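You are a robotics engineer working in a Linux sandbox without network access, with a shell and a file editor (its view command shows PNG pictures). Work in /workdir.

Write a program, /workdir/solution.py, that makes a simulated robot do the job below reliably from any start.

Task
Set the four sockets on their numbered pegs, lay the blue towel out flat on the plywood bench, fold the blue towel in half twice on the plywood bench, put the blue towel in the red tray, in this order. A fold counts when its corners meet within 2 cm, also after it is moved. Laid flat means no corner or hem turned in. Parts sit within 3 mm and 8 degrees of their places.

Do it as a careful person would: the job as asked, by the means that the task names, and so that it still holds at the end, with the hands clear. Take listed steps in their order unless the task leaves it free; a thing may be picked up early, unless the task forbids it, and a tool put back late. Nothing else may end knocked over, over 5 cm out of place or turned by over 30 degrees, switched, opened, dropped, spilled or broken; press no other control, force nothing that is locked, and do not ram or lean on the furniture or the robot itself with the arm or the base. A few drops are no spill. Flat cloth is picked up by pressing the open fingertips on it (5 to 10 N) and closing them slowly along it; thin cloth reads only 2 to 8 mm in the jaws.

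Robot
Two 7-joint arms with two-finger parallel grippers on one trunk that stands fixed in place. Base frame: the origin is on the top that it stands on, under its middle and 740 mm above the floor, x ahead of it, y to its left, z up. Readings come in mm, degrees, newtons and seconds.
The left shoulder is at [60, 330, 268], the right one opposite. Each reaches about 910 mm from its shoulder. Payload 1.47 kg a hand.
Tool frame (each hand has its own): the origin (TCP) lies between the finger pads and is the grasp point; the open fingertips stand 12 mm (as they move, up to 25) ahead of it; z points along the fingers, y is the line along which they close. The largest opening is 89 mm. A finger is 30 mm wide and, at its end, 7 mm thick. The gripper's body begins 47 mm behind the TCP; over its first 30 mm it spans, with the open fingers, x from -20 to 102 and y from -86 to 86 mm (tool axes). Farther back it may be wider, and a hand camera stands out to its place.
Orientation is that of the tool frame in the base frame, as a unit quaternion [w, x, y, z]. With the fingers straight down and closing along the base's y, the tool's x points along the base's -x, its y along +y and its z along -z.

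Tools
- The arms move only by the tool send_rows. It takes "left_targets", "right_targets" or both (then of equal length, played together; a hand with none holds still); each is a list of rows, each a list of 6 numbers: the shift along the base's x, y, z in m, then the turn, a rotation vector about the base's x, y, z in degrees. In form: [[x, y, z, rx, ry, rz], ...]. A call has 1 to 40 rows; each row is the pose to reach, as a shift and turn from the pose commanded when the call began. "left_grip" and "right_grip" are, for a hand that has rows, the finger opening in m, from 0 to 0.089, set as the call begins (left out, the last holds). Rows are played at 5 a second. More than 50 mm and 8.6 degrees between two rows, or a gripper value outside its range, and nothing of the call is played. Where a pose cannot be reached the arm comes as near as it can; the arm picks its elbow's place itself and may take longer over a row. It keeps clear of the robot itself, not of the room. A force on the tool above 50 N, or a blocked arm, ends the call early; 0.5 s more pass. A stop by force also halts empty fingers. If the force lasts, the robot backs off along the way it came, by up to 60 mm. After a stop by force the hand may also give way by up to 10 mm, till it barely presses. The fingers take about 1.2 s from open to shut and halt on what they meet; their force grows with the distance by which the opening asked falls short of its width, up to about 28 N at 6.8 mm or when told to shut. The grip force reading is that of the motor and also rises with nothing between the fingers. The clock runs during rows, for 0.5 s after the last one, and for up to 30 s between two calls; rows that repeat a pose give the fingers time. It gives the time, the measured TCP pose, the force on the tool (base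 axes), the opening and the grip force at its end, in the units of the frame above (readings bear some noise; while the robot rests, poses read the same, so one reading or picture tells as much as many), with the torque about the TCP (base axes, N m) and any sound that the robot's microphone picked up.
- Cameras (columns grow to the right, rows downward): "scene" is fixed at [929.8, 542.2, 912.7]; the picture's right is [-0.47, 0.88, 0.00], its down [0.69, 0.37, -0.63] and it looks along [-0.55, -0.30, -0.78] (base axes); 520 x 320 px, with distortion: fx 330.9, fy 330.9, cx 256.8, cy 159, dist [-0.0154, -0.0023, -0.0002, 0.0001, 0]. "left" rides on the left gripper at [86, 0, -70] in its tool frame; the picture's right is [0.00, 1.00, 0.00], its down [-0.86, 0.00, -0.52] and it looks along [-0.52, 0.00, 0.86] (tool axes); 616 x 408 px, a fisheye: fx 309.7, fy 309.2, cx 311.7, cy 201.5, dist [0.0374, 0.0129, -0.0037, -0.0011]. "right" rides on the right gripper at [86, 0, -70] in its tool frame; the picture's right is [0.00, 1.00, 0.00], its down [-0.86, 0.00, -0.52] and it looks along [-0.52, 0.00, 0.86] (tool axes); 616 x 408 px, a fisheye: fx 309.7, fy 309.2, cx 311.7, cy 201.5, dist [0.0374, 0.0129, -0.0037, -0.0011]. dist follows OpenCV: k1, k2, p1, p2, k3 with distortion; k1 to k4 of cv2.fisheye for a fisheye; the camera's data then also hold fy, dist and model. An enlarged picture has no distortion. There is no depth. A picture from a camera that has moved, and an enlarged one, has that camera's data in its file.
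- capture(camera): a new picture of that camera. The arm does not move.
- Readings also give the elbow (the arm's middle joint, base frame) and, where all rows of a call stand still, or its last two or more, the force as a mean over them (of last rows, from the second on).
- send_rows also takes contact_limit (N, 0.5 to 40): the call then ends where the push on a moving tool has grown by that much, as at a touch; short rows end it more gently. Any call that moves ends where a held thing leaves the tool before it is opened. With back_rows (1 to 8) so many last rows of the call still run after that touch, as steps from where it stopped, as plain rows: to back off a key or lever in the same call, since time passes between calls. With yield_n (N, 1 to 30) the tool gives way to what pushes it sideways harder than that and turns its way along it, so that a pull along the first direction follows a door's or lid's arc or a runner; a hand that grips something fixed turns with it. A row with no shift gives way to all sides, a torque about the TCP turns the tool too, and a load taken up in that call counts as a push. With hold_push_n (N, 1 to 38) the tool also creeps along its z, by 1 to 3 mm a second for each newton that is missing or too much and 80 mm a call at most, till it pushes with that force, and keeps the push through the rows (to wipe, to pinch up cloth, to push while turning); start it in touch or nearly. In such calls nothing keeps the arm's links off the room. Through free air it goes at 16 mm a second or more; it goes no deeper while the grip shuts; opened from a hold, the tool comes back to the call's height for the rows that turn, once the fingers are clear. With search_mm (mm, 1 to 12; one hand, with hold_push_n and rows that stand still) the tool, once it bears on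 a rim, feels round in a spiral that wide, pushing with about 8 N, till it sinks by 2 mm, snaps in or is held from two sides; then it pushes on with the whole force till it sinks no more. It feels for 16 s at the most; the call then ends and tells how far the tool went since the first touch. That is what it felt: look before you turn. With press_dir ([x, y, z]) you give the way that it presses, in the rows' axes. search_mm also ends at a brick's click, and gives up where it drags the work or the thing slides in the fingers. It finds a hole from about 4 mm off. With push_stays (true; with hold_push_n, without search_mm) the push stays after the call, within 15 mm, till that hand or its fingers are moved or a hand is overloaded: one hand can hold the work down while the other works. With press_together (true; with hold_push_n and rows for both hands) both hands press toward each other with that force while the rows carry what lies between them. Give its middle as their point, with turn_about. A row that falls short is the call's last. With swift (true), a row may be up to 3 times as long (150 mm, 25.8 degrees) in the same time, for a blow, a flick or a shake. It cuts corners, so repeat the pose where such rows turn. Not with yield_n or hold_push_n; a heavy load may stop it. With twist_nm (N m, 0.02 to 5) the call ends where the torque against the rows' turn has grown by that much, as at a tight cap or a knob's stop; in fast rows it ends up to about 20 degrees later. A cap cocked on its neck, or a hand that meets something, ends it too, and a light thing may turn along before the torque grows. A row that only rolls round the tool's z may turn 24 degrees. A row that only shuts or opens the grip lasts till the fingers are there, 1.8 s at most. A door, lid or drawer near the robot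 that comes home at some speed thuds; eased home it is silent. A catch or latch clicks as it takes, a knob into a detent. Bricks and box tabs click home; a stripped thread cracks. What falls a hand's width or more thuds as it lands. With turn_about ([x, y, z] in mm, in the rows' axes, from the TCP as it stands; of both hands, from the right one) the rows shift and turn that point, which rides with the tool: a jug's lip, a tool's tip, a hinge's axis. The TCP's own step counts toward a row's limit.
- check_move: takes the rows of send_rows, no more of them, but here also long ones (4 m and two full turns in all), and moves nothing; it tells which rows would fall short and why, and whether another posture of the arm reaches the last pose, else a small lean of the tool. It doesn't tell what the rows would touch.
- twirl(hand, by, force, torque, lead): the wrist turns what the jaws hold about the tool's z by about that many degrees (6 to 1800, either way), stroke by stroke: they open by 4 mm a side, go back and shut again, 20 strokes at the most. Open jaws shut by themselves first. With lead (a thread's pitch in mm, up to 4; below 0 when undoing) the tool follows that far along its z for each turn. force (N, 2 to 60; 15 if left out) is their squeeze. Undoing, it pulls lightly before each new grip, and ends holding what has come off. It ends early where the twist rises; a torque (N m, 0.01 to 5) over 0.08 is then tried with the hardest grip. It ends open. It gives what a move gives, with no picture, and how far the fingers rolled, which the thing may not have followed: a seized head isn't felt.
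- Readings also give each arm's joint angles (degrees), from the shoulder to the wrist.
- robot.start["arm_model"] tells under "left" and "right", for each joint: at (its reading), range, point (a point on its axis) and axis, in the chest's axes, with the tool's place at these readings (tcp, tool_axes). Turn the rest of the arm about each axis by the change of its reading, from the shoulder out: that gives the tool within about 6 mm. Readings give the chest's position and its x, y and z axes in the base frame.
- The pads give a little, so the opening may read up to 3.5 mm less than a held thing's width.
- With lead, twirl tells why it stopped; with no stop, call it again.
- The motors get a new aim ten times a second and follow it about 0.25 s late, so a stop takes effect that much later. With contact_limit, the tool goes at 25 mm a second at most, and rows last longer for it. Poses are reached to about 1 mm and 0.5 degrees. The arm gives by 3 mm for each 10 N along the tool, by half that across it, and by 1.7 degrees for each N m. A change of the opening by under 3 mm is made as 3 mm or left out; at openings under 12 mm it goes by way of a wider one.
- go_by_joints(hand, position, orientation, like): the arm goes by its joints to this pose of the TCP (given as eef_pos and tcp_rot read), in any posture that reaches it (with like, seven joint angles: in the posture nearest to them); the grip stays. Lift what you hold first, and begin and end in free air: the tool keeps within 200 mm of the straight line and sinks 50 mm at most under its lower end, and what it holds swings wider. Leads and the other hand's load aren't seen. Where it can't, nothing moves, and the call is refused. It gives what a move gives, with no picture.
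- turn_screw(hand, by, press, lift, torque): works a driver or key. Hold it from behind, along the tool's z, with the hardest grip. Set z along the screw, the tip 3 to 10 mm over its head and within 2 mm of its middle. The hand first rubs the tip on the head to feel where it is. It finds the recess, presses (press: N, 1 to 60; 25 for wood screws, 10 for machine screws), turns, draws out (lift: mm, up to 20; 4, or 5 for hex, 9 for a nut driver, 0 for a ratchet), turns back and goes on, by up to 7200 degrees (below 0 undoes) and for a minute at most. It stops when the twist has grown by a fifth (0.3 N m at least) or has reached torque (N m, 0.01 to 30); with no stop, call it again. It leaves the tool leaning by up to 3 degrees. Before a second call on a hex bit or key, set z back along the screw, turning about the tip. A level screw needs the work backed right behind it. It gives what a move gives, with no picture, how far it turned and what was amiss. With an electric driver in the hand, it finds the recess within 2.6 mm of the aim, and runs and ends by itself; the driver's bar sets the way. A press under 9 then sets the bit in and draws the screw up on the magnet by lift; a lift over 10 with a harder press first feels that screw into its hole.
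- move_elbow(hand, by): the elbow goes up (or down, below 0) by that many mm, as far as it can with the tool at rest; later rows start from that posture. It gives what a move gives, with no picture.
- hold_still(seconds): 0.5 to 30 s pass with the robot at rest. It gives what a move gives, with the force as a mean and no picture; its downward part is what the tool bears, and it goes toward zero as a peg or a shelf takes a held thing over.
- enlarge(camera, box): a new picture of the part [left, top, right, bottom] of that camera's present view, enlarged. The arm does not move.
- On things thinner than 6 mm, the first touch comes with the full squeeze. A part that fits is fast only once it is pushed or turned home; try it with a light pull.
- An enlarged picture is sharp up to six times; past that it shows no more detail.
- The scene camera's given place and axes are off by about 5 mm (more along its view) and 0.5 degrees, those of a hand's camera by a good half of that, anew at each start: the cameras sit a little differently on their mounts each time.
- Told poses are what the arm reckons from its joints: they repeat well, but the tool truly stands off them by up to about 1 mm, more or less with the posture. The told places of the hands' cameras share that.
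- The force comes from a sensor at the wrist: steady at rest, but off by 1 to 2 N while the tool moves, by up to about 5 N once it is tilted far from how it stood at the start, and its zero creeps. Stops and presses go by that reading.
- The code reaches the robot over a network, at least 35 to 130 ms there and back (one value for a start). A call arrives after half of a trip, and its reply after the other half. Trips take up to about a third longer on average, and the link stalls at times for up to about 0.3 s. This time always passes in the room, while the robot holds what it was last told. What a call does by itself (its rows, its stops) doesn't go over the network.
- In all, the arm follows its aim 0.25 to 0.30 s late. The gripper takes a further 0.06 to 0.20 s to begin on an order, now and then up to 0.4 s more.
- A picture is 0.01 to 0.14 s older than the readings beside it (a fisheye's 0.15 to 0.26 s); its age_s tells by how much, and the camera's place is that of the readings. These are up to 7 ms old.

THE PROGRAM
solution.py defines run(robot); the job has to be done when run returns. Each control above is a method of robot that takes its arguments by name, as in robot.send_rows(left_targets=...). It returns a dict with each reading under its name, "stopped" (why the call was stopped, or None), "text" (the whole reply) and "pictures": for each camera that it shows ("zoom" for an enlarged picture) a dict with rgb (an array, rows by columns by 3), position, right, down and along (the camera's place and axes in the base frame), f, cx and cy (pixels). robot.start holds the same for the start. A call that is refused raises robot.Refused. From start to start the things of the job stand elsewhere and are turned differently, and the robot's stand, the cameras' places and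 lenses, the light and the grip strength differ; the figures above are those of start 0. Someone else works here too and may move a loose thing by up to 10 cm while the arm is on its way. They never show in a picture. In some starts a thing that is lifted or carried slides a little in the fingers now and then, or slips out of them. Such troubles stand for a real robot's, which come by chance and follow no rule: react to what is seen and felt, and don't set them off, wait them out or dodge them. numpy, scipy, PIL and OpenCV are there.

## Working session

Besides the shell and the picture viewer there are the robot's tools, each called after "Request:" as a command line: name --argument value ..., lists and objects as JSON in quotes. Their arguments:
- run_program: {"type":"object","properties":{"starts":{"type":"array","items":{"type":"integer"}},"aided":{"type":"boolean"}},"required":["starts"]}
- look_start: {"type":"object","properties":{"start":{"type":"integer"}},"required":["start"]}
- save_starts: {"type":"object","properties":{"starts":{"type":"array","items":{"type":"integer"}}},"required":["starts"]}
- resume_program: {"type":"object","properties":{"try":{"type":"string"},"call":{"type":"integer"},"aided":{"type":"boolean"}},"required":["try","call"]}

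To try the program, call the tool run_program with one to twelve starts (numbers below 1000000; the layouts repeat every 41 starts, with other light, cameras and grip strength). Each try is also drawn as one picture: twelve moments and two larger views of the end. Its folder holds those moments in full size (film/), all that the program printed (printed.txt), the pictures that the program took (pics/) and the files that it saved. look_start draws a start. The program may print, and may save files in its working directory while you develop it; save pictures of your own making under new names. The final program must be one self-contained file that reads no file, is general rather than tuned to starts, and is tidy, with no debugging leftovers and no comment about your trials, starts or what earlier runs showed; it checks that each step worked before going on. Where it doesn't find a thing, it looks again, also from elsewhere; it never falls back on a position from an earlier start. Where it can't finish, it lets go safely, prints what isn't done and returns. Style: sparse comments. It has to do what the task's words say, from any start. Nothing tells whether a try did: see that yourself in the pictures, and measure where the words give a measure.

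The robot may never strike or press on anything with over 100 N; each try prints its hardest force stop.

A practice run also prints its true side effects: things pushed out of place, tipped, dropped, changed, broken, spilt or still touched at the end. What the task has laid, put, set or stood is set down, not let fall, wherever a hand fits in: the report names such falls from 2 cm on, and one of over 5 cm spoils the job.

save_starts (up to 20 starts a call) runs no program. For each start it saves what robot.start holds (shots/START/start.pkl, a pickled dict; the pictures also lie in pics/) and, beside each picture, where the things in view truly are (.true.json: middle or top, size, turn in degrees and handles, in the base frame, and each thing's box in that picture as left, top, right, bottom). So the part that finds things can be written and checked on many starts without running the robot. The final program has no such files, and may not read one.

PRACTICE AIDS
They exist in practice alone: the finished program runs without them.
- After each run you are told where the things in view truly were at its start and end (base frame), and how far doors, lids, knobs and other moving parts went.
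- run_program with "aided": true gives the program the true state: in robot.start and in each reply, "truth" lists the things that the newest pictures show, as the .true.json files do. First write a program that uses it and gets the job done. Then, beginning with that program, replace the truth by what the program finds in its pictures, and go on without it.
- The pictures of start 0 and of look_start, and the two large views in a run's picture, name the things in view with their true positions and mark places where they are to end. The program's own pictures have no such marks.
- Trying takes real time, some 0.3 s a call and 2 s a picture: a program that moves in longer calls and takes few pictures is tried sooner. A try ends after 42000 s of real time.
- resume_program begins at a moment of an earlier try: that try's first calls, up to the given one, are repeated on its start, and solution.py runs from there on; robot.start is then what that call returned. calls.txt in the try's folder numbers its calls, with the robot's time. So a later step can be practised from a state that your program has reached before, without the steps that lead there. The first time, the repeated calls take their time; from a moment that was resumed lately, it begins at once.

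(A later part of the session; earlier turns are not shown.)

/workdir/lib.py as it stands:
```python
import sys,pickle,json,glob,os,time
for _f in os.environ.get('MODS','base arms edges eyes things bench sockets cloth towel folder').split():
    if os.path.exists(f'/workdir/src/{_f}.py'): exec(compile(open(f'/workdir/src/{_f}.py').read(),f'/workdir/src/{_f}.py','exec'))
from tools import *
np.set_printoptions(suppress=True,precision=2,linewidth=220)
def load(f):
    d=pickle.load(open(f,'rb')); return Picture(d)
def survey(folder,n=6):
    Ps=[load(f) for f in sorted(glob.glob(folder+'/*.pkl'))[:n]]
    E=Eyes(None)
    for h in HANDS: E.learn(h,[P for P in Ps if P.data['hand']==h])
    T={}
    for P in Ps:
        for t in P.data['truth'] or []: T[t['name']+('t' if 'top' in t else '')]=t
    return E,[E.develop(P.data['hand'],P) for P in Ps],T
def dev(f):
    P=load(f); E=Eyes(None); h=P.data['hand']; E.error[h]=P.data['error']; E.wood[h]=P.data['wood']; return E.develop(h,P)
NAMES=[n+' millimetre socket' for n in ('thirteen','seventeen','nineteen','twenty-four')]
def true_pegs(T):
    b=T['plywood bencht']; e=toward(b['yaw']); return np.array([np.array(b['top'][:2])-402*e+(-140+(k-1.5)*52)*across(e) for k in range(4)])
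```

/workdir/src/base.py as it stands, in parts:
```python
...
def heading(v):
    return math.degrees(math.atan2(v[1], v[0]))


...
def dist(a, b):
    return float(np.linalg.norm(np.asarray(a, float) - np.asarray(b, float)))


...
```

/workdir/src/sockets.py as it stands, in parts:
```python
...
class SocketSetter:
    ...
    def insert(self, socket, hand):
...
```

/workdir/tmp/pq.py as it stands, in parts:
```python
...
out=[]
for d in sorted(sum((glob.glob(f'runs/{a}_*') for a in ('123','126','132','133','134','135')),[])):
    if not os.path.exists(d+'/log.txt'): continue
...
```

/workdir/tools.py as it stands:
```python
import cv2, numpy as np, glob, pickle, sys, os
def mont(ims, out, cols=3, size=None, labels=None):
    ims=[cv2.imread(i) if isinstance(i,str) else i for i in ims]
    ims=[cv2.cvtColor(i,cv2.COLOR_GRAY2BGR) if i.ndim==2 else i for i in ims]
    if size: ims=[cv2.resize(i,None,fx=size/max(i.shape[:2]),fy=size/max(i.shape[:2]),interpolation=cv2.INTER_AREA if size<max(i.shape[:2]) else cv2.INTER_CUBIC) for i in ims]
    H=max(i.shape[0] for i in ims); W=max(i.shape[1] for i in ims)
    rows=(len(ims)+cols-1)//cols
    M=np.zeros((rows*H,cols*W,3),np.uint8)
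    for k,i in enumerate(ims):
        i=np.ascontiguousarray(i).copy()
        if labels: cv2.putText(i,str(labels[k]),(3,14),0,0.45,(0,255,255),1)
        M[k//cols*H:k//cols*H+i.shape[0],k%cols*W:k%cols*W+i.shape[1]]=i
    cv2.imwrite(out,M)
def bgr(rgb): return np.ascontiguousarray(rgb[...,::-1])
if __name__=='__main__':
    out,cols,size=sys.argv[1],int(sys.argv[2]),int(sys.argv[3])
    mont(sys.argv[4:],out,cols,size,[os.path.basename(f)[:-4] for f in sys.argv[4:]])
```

View /workdir/tmp/m.png

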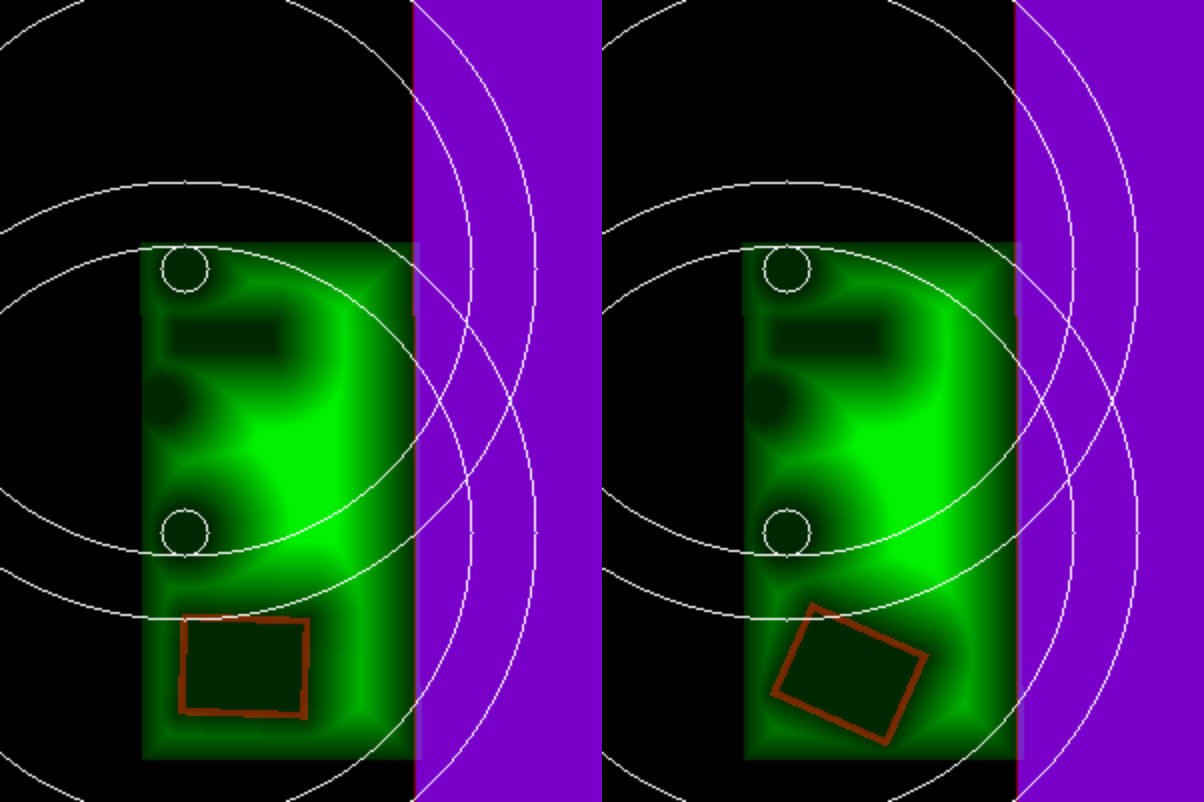

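```bash
cd /workdir && sed -i "s/'134','135')/'134','135','137')/" tmp/pq.py && python3 tmp/pq.py && cat > tmp/px.py <<'E'
import sys; sys.path.insert(0,'/workdir')
from lib import *
D=pickle.load(open('tmp/peeks.pkl','rb')); last=None; line=''
for c in D:
    if c['peek'] is None: continue
    P=c['peek']; k=np.linalg.norm(P[:,:2]-c['kept'],axis=1).argmin()
    lo,sh=dist(P[k],P[k^1]),dist(P[k],P[3-k])
    if c['run']!=last: print(line); line=c['run'].ljust(8); last=c['run']
    line+=' | %s%d n%d %3.0f %3.0f%s'%('R' if c['free']=='left' else 'L',k,round(heading(c['n'])),lo,sh,'*' if c['taken'] else ' ')
print(line)
E
python3 tmp/px.py | cut -c1-330
```

```text
273 129

123_45   | R2 n170 424 265  | L0 n170 437 232* | L1 n170 437 211  | R3 n170 416 208*
123_46   | L2 n180 427 254*
123_49   | L2 n170 361 262  | R0 n180 442 220* | L1 n170 393 228  | L1 n170 427 218*
123_51   | L2 n170 433 238  | R0 n180 436 231  | L2 n180 424 225* | L1 n170 433 254* | R3 n180 423 214*
123_52   | L2 n180 423 260* | R0 n180 420 214* | R3 n180 393 232  | L1 n180 414 195* | L1 n180 428 100*
123_54   | L2 n0 427 145  | R0 n0 428 222* | L3 n0 430 221  | R1 n0 420 204* | L3 n0 393 218  | R1 n0 440 212  | L3 n180 409 193*
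123_55   | R2 n180 418 168  | L0 n180 434 264* | R2 n180 340 192* | R1 n180 403 248*
123_64   | L2 n180 412 240  | R0 n180 429 238*
123_70   | L2 n180 385 264  | R0 n180 429 225* | R3 n180 424 233*
123_71   | L2 n0 413 257  | R0 n0 350 205  | L2 n0 419 125* | R0 n0 415 246  | L2 n0 435 210* | L0 n0 296 211  | R2 n0 415 225  | L0 n0 423 258*
123_80   | R2 n180 413 262  | L0 n180 306 222  | R2 n180 417 270  | L0 n180 436 231* | R2 n180 443 281*
123_9    | R3 n180 414 193  | L1 n180 416 203* | R3 n180 433 223  | L1 n180 406 202* | R3 n180 436 239*
126_101  | R2 n180 426 251*
126_104  | R2 n180 438 219* | R2 n180 420 215  | L0 n180 420 248  | R2 n180 421 222  | L0 n180 420 243  | R2 n180 423 221  | L0 n180 423 245  | L3 n180 388 175*
126_106  | L2 n170 425 259*
126_107  | R2 n180 393 223  | L0 n180 436 230*
126_110  | R2 n180 438 228*
126_114  | R2 n180 366 266  | L0 n180 441 217*
126_115  | R2 n180 430 220  | L0 n180 434 228* | R3 n180 443 224  | R3 n180 446 243*
126_97   | L2 n180 433 261*
126_98   | L2 n170 425 119* | L2 n170 415 179* | L2 n170 428 248*
132_116  | R2 n180 434 252*
132_117  | R2 n170 428 257*
132_118  | L2 n170 306 220  | R0 n170 421 185  | L2 n170 339 216  | R0 n170 419 196  | L2 n170 270 223  | R0 n170 429 228*
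132_119  | L2 n180 301 211  | R0 n180 422 222* | R3 n180 418 247  | L1 n180 434 215* | R3 n180 433 229  | L1 n180 408 210*
132_121  | R2 n180 418 260  | L0 n180 400 138*
132_122  | R2 n180 430 261*
132_123  | L2 n170 415 253  | R0 n170 300 218  | L2 n170 415 121* | L2 n170 431 208* | L3 n170 413 192*
132_124  | L2 n180 436 222*
132_126  | L2 n170 430 229  | R0 n170 431 262* | R3 n170 393 104* | L1 n170 410 220  | R3 n170 411 202*
132_127  | R2 n170 437 212  | L0 n170 423 262  | R2 n170 301 223  | L0 n170 421 148* | L2 n170 429 255  | R0 n170 338 223*
132_128  | L2 n180 408 257*
133_130  | L2 n170 320 227  | R0 n170 427 236  | L2 n170 432 228*
133_131  | R3 n170 427 138*
133_132  | R3 n180 406 204  | L1 n180 438 251* | R3 n180 441 273*
133_133  | R2 n170 419 268  | L0 n170 427 225*
133_134  | L2 n180 341 230  | R0 n180 435 234* | L0 n180 415 250  | R2 n180 424 222  | L0 n180 417 249*
133_135  | L2 n180 279 229  | R0 n180 427 259*
133_136  | L2 n0 340 256  | R0 n0 413 252  | L2 n0 409 253  | R0 n0 413 253  | L2 n0 413 257  | R0 n0 304 212  | L2 n0 415 162* | L0 n0 409 233*
133_137  | R2 n180 427 268*
133_138  | L2 n180 278 247  | R0 n180 421 143*
133_139  | L2 n170 381 246* | L1 n170 438 232  | R3 n170 434 252*
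133_140  | L2 n0 274 208  | R0 n0 410 161* | L2 n0 409 245  | R0 n0 410 260  | L2 n0 391 193  | R0 n0 403 256  | L2 n0 391 200*
133_141  | R2 n170 429 260*
134_205  | L2 n170 375 219*
134_206  | L2 n180 421 270*
134_208  | L2 n170 439 239  | R0 n180 428 230*
134_209  | R2 n170 310 255  | L0 n170 433 218*
134_210  | L2 n180 433 229  | R0 n180 416 196  | L2 n180 320 231  | R0 n180 416 182  | L2 n180 331 228  | R0 n180 436 221*
134_211  | L3 n0 419 270  | R1 n0 433 197*
134_212  | L2 n170 433 231  | R0 n170 429 236  | L2 n170 428 257* | L0 n170 437 237  | R2 n170 423 273  | L0 n170 437 228*
134_213  | L2 n170 318 219  | R0 n170 424 195* | R3 n170 346 186*
134_214  | L2 n180 421 276  | R0 n180 440 225* | L0 n180 330 183  | R2 n180 412 178  | L0 n180 412 203*
134_218  | L2 n0 432 213*
134_222  | R3 n0 442 196  | L1 n0 396 260  | R3 n0 417 267  | L1 n0 403 253  | R3 n0 417 275  | L1 n0 407 257  | R3 n0 414 254  | L1 n0 415 253  | R3 n0 414 251  | L1 n0 412 252  | R3 n0 409 250  | L1 n0 408 244  | R3 n0 415 255  | L1 n0 413 255  | R3 n0 268 204  | L1 n0 434 215*
134_235  | L2 n0 298 217  | R0 n0 428 220*
137_130  | L2 n170 417 255  | R0 n170 441 229* | R3 n170 335 242  | L1 n170 437 211*
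137_134  | L2 n180 435 242  | R0 n180 430 259*
137_214  | L2 n180 427 244* | L1 n180 429 217  | L1 n180 427 222  | R3 n180 414 203*
137_301  | R2 n180 435 233  | L0 n180 430 227* | R2 n180 431 221*
137_302  | L2 n180 379 260* | R3 n180 288 217  | L1 n180 402 210*
137_305  | R2 n180 312 267  | L0 n170 349 260  | R2 n170 420 146*
137_309  | R2 n180 436 211  | L0 n180 409 258*
137_312  | L0 n170 427 257  | R2 n180 384 220* | L0 n170 426 202*
137_314  | R2 n180 425 264*
137_315  | R2 n180 400 271  | L0 n180 417 259  | R2 n180 428 226* | R1 n180 406 223  | L3 n180 322 256  | R1 n180 363 243  | L3 n10 436 232  | R1 n180 413 199*
137_316  | L2 n180 313 221  | R0 n180 420 205  | L2 n180 432 218* | L2 n180 382 227* | L1 n180 344 214*
137_319  | R2 n180 375 178  | L0 n180 429 264*
```

```bash
cd /workdir && for r in 137_start130 137_start214 137_start302 137_start315 135_start325 133_start139; do echo "== $r"; grep -m1 -B17 -E "TROUBLE.*(slipped|left the tool)" runs/$r/log.txt | grep -v "^s towel\|impossible" | sed -e 's/HALT stopped in row \([0-9]*\) (\([a-z]*\) hand): the force on the tool changed by as much as was asked.*along as t[a-z]* /HALT\1 \2/' -e 's/ q \[.*//' | cut -c1-210; done
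```

```text
== 137_start130
    {'left': 36.0}  l t 418.7 [395.4 290.1 149.9] [4. 0. 0.] F [0.  0.  0.4] w 35.6 0.0
    {'right': 36.0}  r t 424.6 [184.8 -29.1 149.6] [109.   0.   0.] F [0.3 0.5 0.4] w 35.6 0.1
    {'left': 36.0}  l t 429.2 [395.5 293.1  40.4] [4. 0. 0.] F [ 0.1 -0.1  0.6] w 35.6 0.1
   HALT2 left {'contact_limit': 4} l t 430.7 [395.8 293.1  26.5] [ 4. -0.  0.] F [-0.3 -0.2  1.7] w 35.6 0.3
    {'right': 36.0}  r t 431.5 [182.6 -29.4  39.9] [109.   0.   0.] F [0.6 0.7 0.3] w 35.6 0.0
   HALT2 right {'contact_limit': 4} r t 433.0 [183.4 -28.9  26.2] [109.   0.   0.] F [0.  1.  2.2] w 35.6 0.1
    {'left': 36.0, 'right': 36.0} {'hold_push_n': 7, 'press_dir': [0, 0, -1]} l t 434.2 [396.3 293.1  26.2] [ 4. -0.  0.] F [-2.1 -0.1  7.4] w 35.6 1.2
    {'left': 36.0, 'right': 36.0} {'hold_push_n': 7, 'press_dir': [0, 0, -1]} r t 434.2 [183.  -28.4  25.9] [109.   0.   0.] F [ 0.8 -1.2  7.3] w 36.0 0.7
    {'left': 6, 'right': 6} {'hold_push_n': 7, 'press_dir': [0, 0, -1]} l t 436.9 [397.  293.3  26.5] [4. 0. 0.] F [-1.4  1.5  8.2] w 4.9 0.7
    {'left': 6, 'right': 6} {'hold_push_n': 7, 'press_dir': [0, 0, -1]} r t 436.9 [183.7 -27.4  26. ] [109.   0.   1.] F [-0.5 -0.4 10.2] w 5.2 1.2
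    {'left': 0, 'right': 0}  l t 438.2 [396.5 293.1  26.5] [4. 0. 0.] F [0.2 0.4 3.4] w 1.6 28.1
    {'left': 0, 'right': 0}  r t 438.2 [182.9 -29.1  26.5] [109.   0.   1.] F [0.7 1.  1.3] w 2.3 13.7
[438.2 #47 cpu0.4] take  -> {left: ([395.7 290.2  24.    3.9   0.    0. ], Spot), right: ([185.4 -29.3  24.  108.7  -0.    0. ], Spot)}
   HALT stopped in row 1 (left hand): the held thing left the tool; the commanded pose is now the measured one  {'contact_limit': 2.2} l t 442.4 [399.1 299.4 331.1] [ 4. -0. -0.] F [-0.1  0.1  0.1] w 0.0 22.6
   HALT stopped in row 1 (left hand): the held thing left the tool; the commanded pose is now the measured one  {'contact_limit': 2.2} r t 442.4 [179.1 -34.3 332.7] [109.  -0.  -0.] F [0.4 0.4 0.3] w 2.3 14.1
     {'contact_limit': 2.2} l t 443.2 [400.3 298.7 334.3] [4. 0. 0.] F [-0.1  0.   0.1] w 0.0 22.4
     {'contact_limit': 2.2} r t 443.2 [180.2 -32.3 333.9] [109.   0.   0.] F [0.3 0.5 0. ] w 2.3 13.7
[443.2 #47] TROUBLE in spread: the towel slipped
== 137_start214
    {'left': 36.0}  l t 340.5 [450.1 290.2 150.2] [-9.  0.  0.] F [ 0.  -0.3 -0.1] w 36.5 0.2
    {'right': 36.0}  r t 345.3 [192.2  25.5 149.9] [99.  0.  0.] F [0.5 0.5 0.1] w 35.9 0.1
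    {'left': 36.0}  l t 349.6 [451.4 292.5  40. ] [-9.  0.  0.] F [-0.5 -0.3  0.1] w 36.5 0.0
   HALT2 left {'contact_limit': 4} l t 351.1 [452.  293.3  26.3] [-9.  0.  0.] F [ 0.  -0.3  1.7] w 36.5 0.4
    {'right': 36.0}  r t 352.0 [189.9  28.5  39.4] [99.  0.  0.] F [0.2 0.8 0.5] w 35.9 0.0
   HALT2 right {'contact_limit': 4} r t 353.5 [189.8  28.9  26.4] [99. -0. -0.] F [0.  0.9 1.2] w 36.5 0.2
    {'left': 36.0, 'right': 36.0} {'hold_push_n': 7, 'press_dir': [0, 0, -1]} l t 354.7 [452.4 293.2  26.1] [-9.  0.  0.] F [-2.2 -0.1  7.9] w 36.5 0.2
    {'left': 36.0, 'right': 36.0} {'hold_push_n': 7, 'press_dir': [0, 0, -1]} r t 354.7 [190.   29.   26.1] [99. -0. -0.] F [-1.1 -0.5  8.6] w 36.5 1.0
    {'left': 6, 'right': 6} {'hold_push_n': 7, 'press_dir': [0, 0, -1]} l t 357.1 [453.  292.8  26.4] [-9.  0.  0.] F [-1.1 -0.4  7.5] w 5.9 1.1
    {'left': 6, 'right': 6} {'hold_push_n': 7, 'press_dir': [0, 0, -1]} r t 357.1 [189.9  29.7  26.2] [99. -0.  0.] F [-1.4  0.2  8.1] w 4.1 0.9
    {'left': 0, 'right': 0}  l t 358.5 [452.2 292.7  26.5] [-9.  0.  0.] F [ 0.1 -1.4  2.6] w 2.4 27.7
    {'left': 0, 'right': 0}  r t 358.5 [190.   29.5  26.3] [99. -0.  0.] F [0.3 2.2 2.7] w 1.6 28.3
[358.5 #42 cpu0.3] take  -> {left: ([450.3 291.2  24.   -9.    0.   -0. ], Spot), right: ([193.2  26.1  24.   98.7  -0.    0. ], Spot)}
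   HALT1 right {'contact_limit': 2.2} l t 363.6 [452.5 294.6 330.7] [-9. -0. -0.] F [ 0.  -0.2 -0.3] w 2.4 28.1
   HALT1 right {'contact_limit': 2.2} r t 363.6 [187.4  27.7 331.9] [99. -0. -0.] F [0.  1.  0.3] w 0.0 23.1
     {'contact_limit': 2.2} l t 364.7 [462.4 301.1 334. ] [-9.  0.  0.] F [-0.4 -0.3 -0.1] w 2.4 27.8
     {'contact_limit': 2.2} r t 364.7 [180.4  20.4 332.8] [99.  0.  0.] F [0.1 0.9 0. ] w 0.0 22.7
[364.7 #42] TROUBLE in spread: the towel slipped
== 137_start302
    {'left': 36.0}  l t 333.9 [366.8 256.2 150.6] [11.  0.  0.] F [ 0.3 -0.4  0.4] w 36.0 0.1
    {'right': 36.0}  r t 338.8 [144.6 -66.4 150.6] [100.   0.   0.] F [ 0.8 -0.7 -0.6] w 36.4 0.0
    {'left': 36.0}  l t 343.4 [368.  259.5  41.1] [11.  0.  0.] F [ 0.7 -0.5  0.5] w 36.0 0.1
   HALT2 left {'contact_limit': 4} l t 345.0 [368.4 259.5  27. ] [11.  0. -0.] F [ 0.4 -0.6  1.5] w 36.4 0.6
    {'right': 36.0}  r t 345.9 [142.4 -64.3  41.4] [100.   0.   0.] F [ 0.3 -0.5 -0.4] w 36.4 0.0
   HALT2 right {'contact_limit': 4} r t 347.5 [142.7 -64.3  26. ] [100.  -0.   0.] F [ 0.2 -0.1  1.5] w 36.4 0.0
    {'left': 36.0, 'right': 36.0} {'hold_push_n': 7, 'press_dir': [0, 0, -1]} l t 348.9 [369.4 259.4  26.7] [11.  0.  0.] F [-1.3  0.   7.9] w 36.4 0.9
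    {'left': 36.0, 'right': 36.0} {'hold_push_n': 7, 'press_dir': [0, 0, -1]} r t 348.9 [142.7 -64.3  25.8] [100.  -0.   0.] F [-0.3 -1.3  7.7] w 36.8 0.3
    {'left': 6, 'right': 6} {'hold_push_n': 7, 'press_dir': [0, 0, -1]} l t 350.9 [369.8 259.4  27.4] [11.  0. -0.] F [ 0.3 -1.   5.3] w 5.6 0.5
    {'left': 6, 'right': 6} {'hold_push_n': 7, 'press_dir': [0, 0, -1]} r t 350.9 [142.5 -63.9  26.5] [100.  -0.   0.] F [0.5 0.3 1.9] w 4.3 0.6
    {'left': 0, 'right': 0}  l t 352.4 [368.8 259.5  27.3] [11.  0. -0.] F [ 0.2 -0.6  2.8] w 2.4 24.2
    {'left': 0, 'right': 0}  r t 352.4 [142.3 -64.1  26.2] [100.  -0.   0.] F [0.7 1.1 2.8] w 1.5 23.6
[352.4 #41 cpu0.4] take  -> {left: ([366.8 255.4  24.   11.5   0.    0. ], Spot), right: ([144.5 -66.8  24.   99.9  -0.    0. ], Spot)}
   HALT stopped in row 1 (right hand): the held thing left the tool; the commanded pose is now the measured one  {'contact_limit': 2.2} l t 357.4 [371.4 262.  331.5] [11. -0. -0.] F [ 0.6 -0.3  0. ] w 2.4 23.5
   HALT stopped in row 1 (right hand): the held thing left the tool; the commanded pose is now the measured one  {'contact_limit': 2.2} r t 357.4 [140.  -68.4 331.1] [100.  -0.   0.] F [ 0.4 -0.2 -0.7] w 0.0 19
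     {'contact_limit': 2.2} l t 358.3 [372.5 262.8 333.9] [11.  0.  0.] F [ 0.4 -0.4  0.4] w 2.4 23.9
     {'contact_limit': 2.2} r t 358.3 [140.4 -67.5 334.3] [100.   0.   0.] F [ 0.2 -0.5 -0.3] w 0.0 20.1
[358.3 #41] TROUBLE in spread: the towel slipped
== 137_start315
    {'right': 36.0}  r t 500.8 [214.4 -47.6  40. ] [119.   0.   0.] F [-0.4 -0.1 -1. ] w 35.5 0.0
   HALT2 right {'contact_limit': 4} r t 502.4 [214.4 -46.9  27.1] [120.  -0.  -0.] F [-1.   0.3  2.4] w 35.8 0.1
    {'left': 36.0, 'right': 36.0} {'hold_push_n': 7, 'press_dir': [0, 0, -1]} l t 503.7 [413.6 272.5  26. ] [3. 0. 0.] F [-3.3  0.3  9.3] w 36.5 1.3
    {'left': 36.0, 'right': 36.0} {'hold_push_n': 7, 'press_dir': [0, 0, -1]} r t 503.7 [214.6 -46.2  26.7] [120.  -0.  -0.] F [-1.9 -1.6  8.6] w 36.5 1.5
    {'left': 6, 'right': 6} {'hold_push_n': 7, 'press_dir': [0, 0, -1]} l t 505.8 [414.4 272.8  26.5] [3. 0. 0.] F [-0.8  0.1  7.5] w 5.1 0.3
    {'left': 6, 'right': 6} {'hold_push_n': 7, 'press_dir': [0, 0, -1]} r t 505.8 [214.9 -46.3  27.2] [120.  -0.  -0.] F [-1.3 -1.3  6.2] w 5.1 1.5
    {'left': 0, 'right': 0}  l t 507.3 [413.6 272.5  26.3] [3. 0. 0.] F [-0.9 -0.1  4.3] w 1.9 28.2
    {'left': 0, 'right': 0}  r t 507.3 [214.8 -46.9  27.7] [120.  -0.  -0.] F [-0.8  0.6  0.8] w 2.6 27.9
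[507.3 #51 cpu0.4] take  -> {left: ([411.5 270.2  24.    3.    0.    0. ], Spot), right: ([214.2 -47.1  24.  119.2  -0.    0. ], Spot)}
   HALT1 left {'contact_limit': 2.2} l t 511.9 [415.9 277.2 329.9] [ 3. -0. -0.] F [-1.7 -1.9 -0.3] w 1.9 27.9
   HALT1 left {'contact_limit': 2.2} r t 511.9 [210.9 -51.9 332.6] [120.   0.   0.] F [ 0.8  1.7 -1.2] w 2.6 28.4
[511.9 #51 cpu0.0] tauten  -> 387.42
[511.9 #51 cpu0.0] hoist  -> None
   HANG T [[390, 295, 283], [208, -63, 281], [192, -121, 100], [419, 257, 39]] 0.21 316.0 01,23,03,12,02,13: [402, 445, 249, 191, 496, 453]
   HALT stopped in row 16 (left hand): the held thing left the tool; the commanded pose is now the measured one   l t 517.0 [686.8  47.7 308.1] [-5. 14. -6.] F [-0.6 -0.3  0. ] w 0.0 20.4
   HALT stopped in row 16 (left hand): the held thing left the tool; the commanded pose is now the measured one   r t 517.0 [ 445.5 -250.9  307.7] [111.  -0.  -0.] F [-0.7 -0.2 -1.1] w 2.6 27.1
[517.0 #51] TROUBLE in spread: a move was cut short: stopped in row 16 (left hand): the held thing left the tool; the commanded pose is now the measured one
== 135_start325
   BIAS 1.0 17
[404.6 #44] STEP spread
    {'left': 36.0}  l t 407.9 [340.1  63.7 150.2] [38.  0.  0.] F [ 0.6 -0.4  0.1] w 36.0 0.0
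    {'right': 36.0}  r t 411.2 [ 330.2 -325.3  150.1] [-44.   0.   0.] F [0.2 0.5 0.6] w 35.6 0.0
    {'left': 36.0}  l t 416.0 [336.5  63.7  39.5] [38.  0.  0.] F [ 0.7 -0.3 -0.1] w 36.0 0.0
   HALT2 left {'contact_limit': 4} l t 417.6 [337.1  64.   26.2] [39.  0.  0.] F [ 0.8 -0.3  1.4] w 36.0 0.1
    {'right': 36.0}  r t 418.5 [ 327.4 -329.5   39.6] [-44.   0.   0.] F [0.1 0.5 0.8] w 35.6 0.1
   HALT2 right {'contact_limit': 4} r t 420.1 [ 328.6 -329.2   26.1] [-44.  -0.  -0.] F [0.2 0.7 2.1] w 35.6 0.0
    {'left': 36.0, 'right': 36.0} {'hold_push_n': 7, 'press_dir': [0, 0, -1]} l t 422.2 [338.1  63.1  25.9] [39.  0.  0.] F [-0.1  0.3  7.3] w 36.0 0.5
    {'left': 36.0, 'right': 36.0} {'hold_push_n': 7, 'press_dir': [0, 0, -1]} r t 422.2 [ 328.5 -329.3   25.9] [-44.  -0.  -0.] F [0.6 0.7 5.8] w 35.6 0.8
    {'left': 6, 'right': 6} {'hold_push_n': 7, 'press_dir': [0, 0, -1]} l t 424.8 [338.   63.   26.5] [39.  0.  0.] F [ 1.  -0.7  4.4] w 5.6 0.8
    {'left': 6, 'right': 6} {'hold_push_n': 7, 'press_dir': [0, 0, -1]} r t 424.8 [ 329.  -328.7   26.4] [-44.  -0.  -0.] F [0.6 1.3 5.6] w 5.6 0.0
    {'left': 0, 'right': 0}  l t 426.5 [337.6  62.8  26.2] [39.  0.  0.] F [ 0.7 -3.   1.8] w 1.5 21.9
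    {'left': 0, 'right': 0}  r t 426.5 [ 328.2 -328.6   26.3] [-44.  -0.  -0.] F [0.6 3.4 3.2] w 2.0 21.5
[426.5 #46 cpu0.4] take  -> {left: ([340.1  62.9  24.   38.4   0.    0. ], Spot), right: ([ 330.1 -325.4   24.   -44.3    0.    -0. ], Spot)}
   HALT stopped in row 3 (left hand): the held thing left the tool; the commanded pose is now the measured one   l t 427.6 [336.8  63.1  82.3] [39. -0.  0.] F [ 0.8 -0.1 -0.2] w 0.0 15.6
   HALT stopped in row 3 (left hand): the held thing left the tool; the commanded pose is now the measured one   r t 427.6 [ 326.6 -328.    81.9] [-44.  -0.  -0.] F [0.6 0.8 0.1] w 2.0 22.3
[427.6 #46] TROUBLE in spread: a move was cut short: stopped in row 3 (left hand): the held thing left the tool; the commanded pose is now the measured one
== 133_start139
    {'left': 36.0}  l t 418.3 [595.3 149.6 149.1] [-86.   0.   0.] F [0.  0.6 0.1] w 35.7 0.1
    {'right': 36.0}  r t 422.4 [ 341.7 -150.3  150.4] [6. 0. 0.] F [-0.3  0.1 -0.3] w 36.4 0.1
    {'left': 36.0}  l t 426.9 [595.8 150.   39.2] [-86.   0.   0.] F [ 0.  -0.1  0.5] w 35.7 0.0
   HALT2 left {'contact_limit': 4} l t 428.4 [595.8 149.5  26.5] [-86.  -0.  -0.] F [-0.4 -0.1  1.8] w 35.7 0.1
    {'right': 36.0}  r t 429.2 [ 339.1 -148.7   40.3] [6. 0. 0.] F [-0.4  0.  -0.3] w 36.4 0.0
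   HALT2 right {'contact_limit': 4} r t 430.8 [ 340.2 -148.5   26.2] [ 6. -0. -0.] F [-0.4  0.1  1.1] w 36.4 0.4
    {'left': 36.0, 'right': 36.0} {'hold_push_n': 7, 'press_dir': [0, 0, -1]} l t 432.0 [597.4 149.4  25.9] [-86.   0.  -0.] F [-1.5  1.   7.9] w 36.0 1.1
    {'left': 36.0, 'right': 36.0} {'hold_push_n': 7, 'press_dir': [0, 0, -1]} r t 432.0 [ 340.5 -148.3   25.9] [ 6.  0. -0.] F [-1.2 -0.8  8.5] w 36.4 0.9
    {'left': 6, 'right': 6} {'hold_push_n': 7, 'press_dir': [0, 0, -1]} l t 434.1 [597.9 147.9  26.6] [-86.   0.  -0.] F [-0.6 -0.4  7.1] w 5.2 1.5
    {'left': 6, 'right': 6} {'hold_push_n': 7, 'press_dir': [0, 0, -1]} r t 434.1 [ 341.8 -147.6   26.5] [ 6.  0. -0.] F [0.3 0.2 8. ] w 5.6 2.5
    {'left': 0, 'right': 0}  l t 435.4 [596.3 147.4  26.3] [-86.   0.  -0.] F [-1.5 -1.8  5.3] w 1.8 28.2
    {'left': 0, 'right': 0}  r t 435.4 [ 341.9 -147.6   26.5] [ 6.  0. -0.] F [1.6 2.3 3.1] w 2.1 28.0
[435.4 #52 cpu0.5] take  -> {left: ([595.4 148.2  24.  -85.9   0.   -0. ], Spot), right: ([ 342.  -149.8   24.     5.8    0.     0. ], Spot)}
   HALT1 left {'contact_limit': 2.2} l t 439.6 [594.8 149.3 328.6] [-86.  -0.   0.] F [ 0.  -0.1 -0.3] w 0.0 21.6
   HALT1 left {'contact_limit': 2.2} r t 439.6 [ 339.7 -148.3  331. ] [ 6. -0. -0.] F [-0.3  0.  -0.5] w 2.1 28.4
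     {'contact_limit': 2.2} l t 440.7 [600.7 150.5 334.3] [-86.   0.   0.] F [-0.2 -0.2  0.1] w 0.0 21.6
     {'contact_limit': 2.2} r t 440.7 [ 339.9 -151.2  333.7] [6. 0. 0.] F [-0.2  0.1 -0.4] w 2.1 28.6
[440.7 #52] TROUBLE in spread: the towel slipped
```

```bash
cd /workdir && python3 rp.py 6 136_312:350-570 136_315:420-660 136_314:415-645 136_316:430-500 136_316:760-810 136_316:990-1032 >/dev/null
```

```text
(no output)
```

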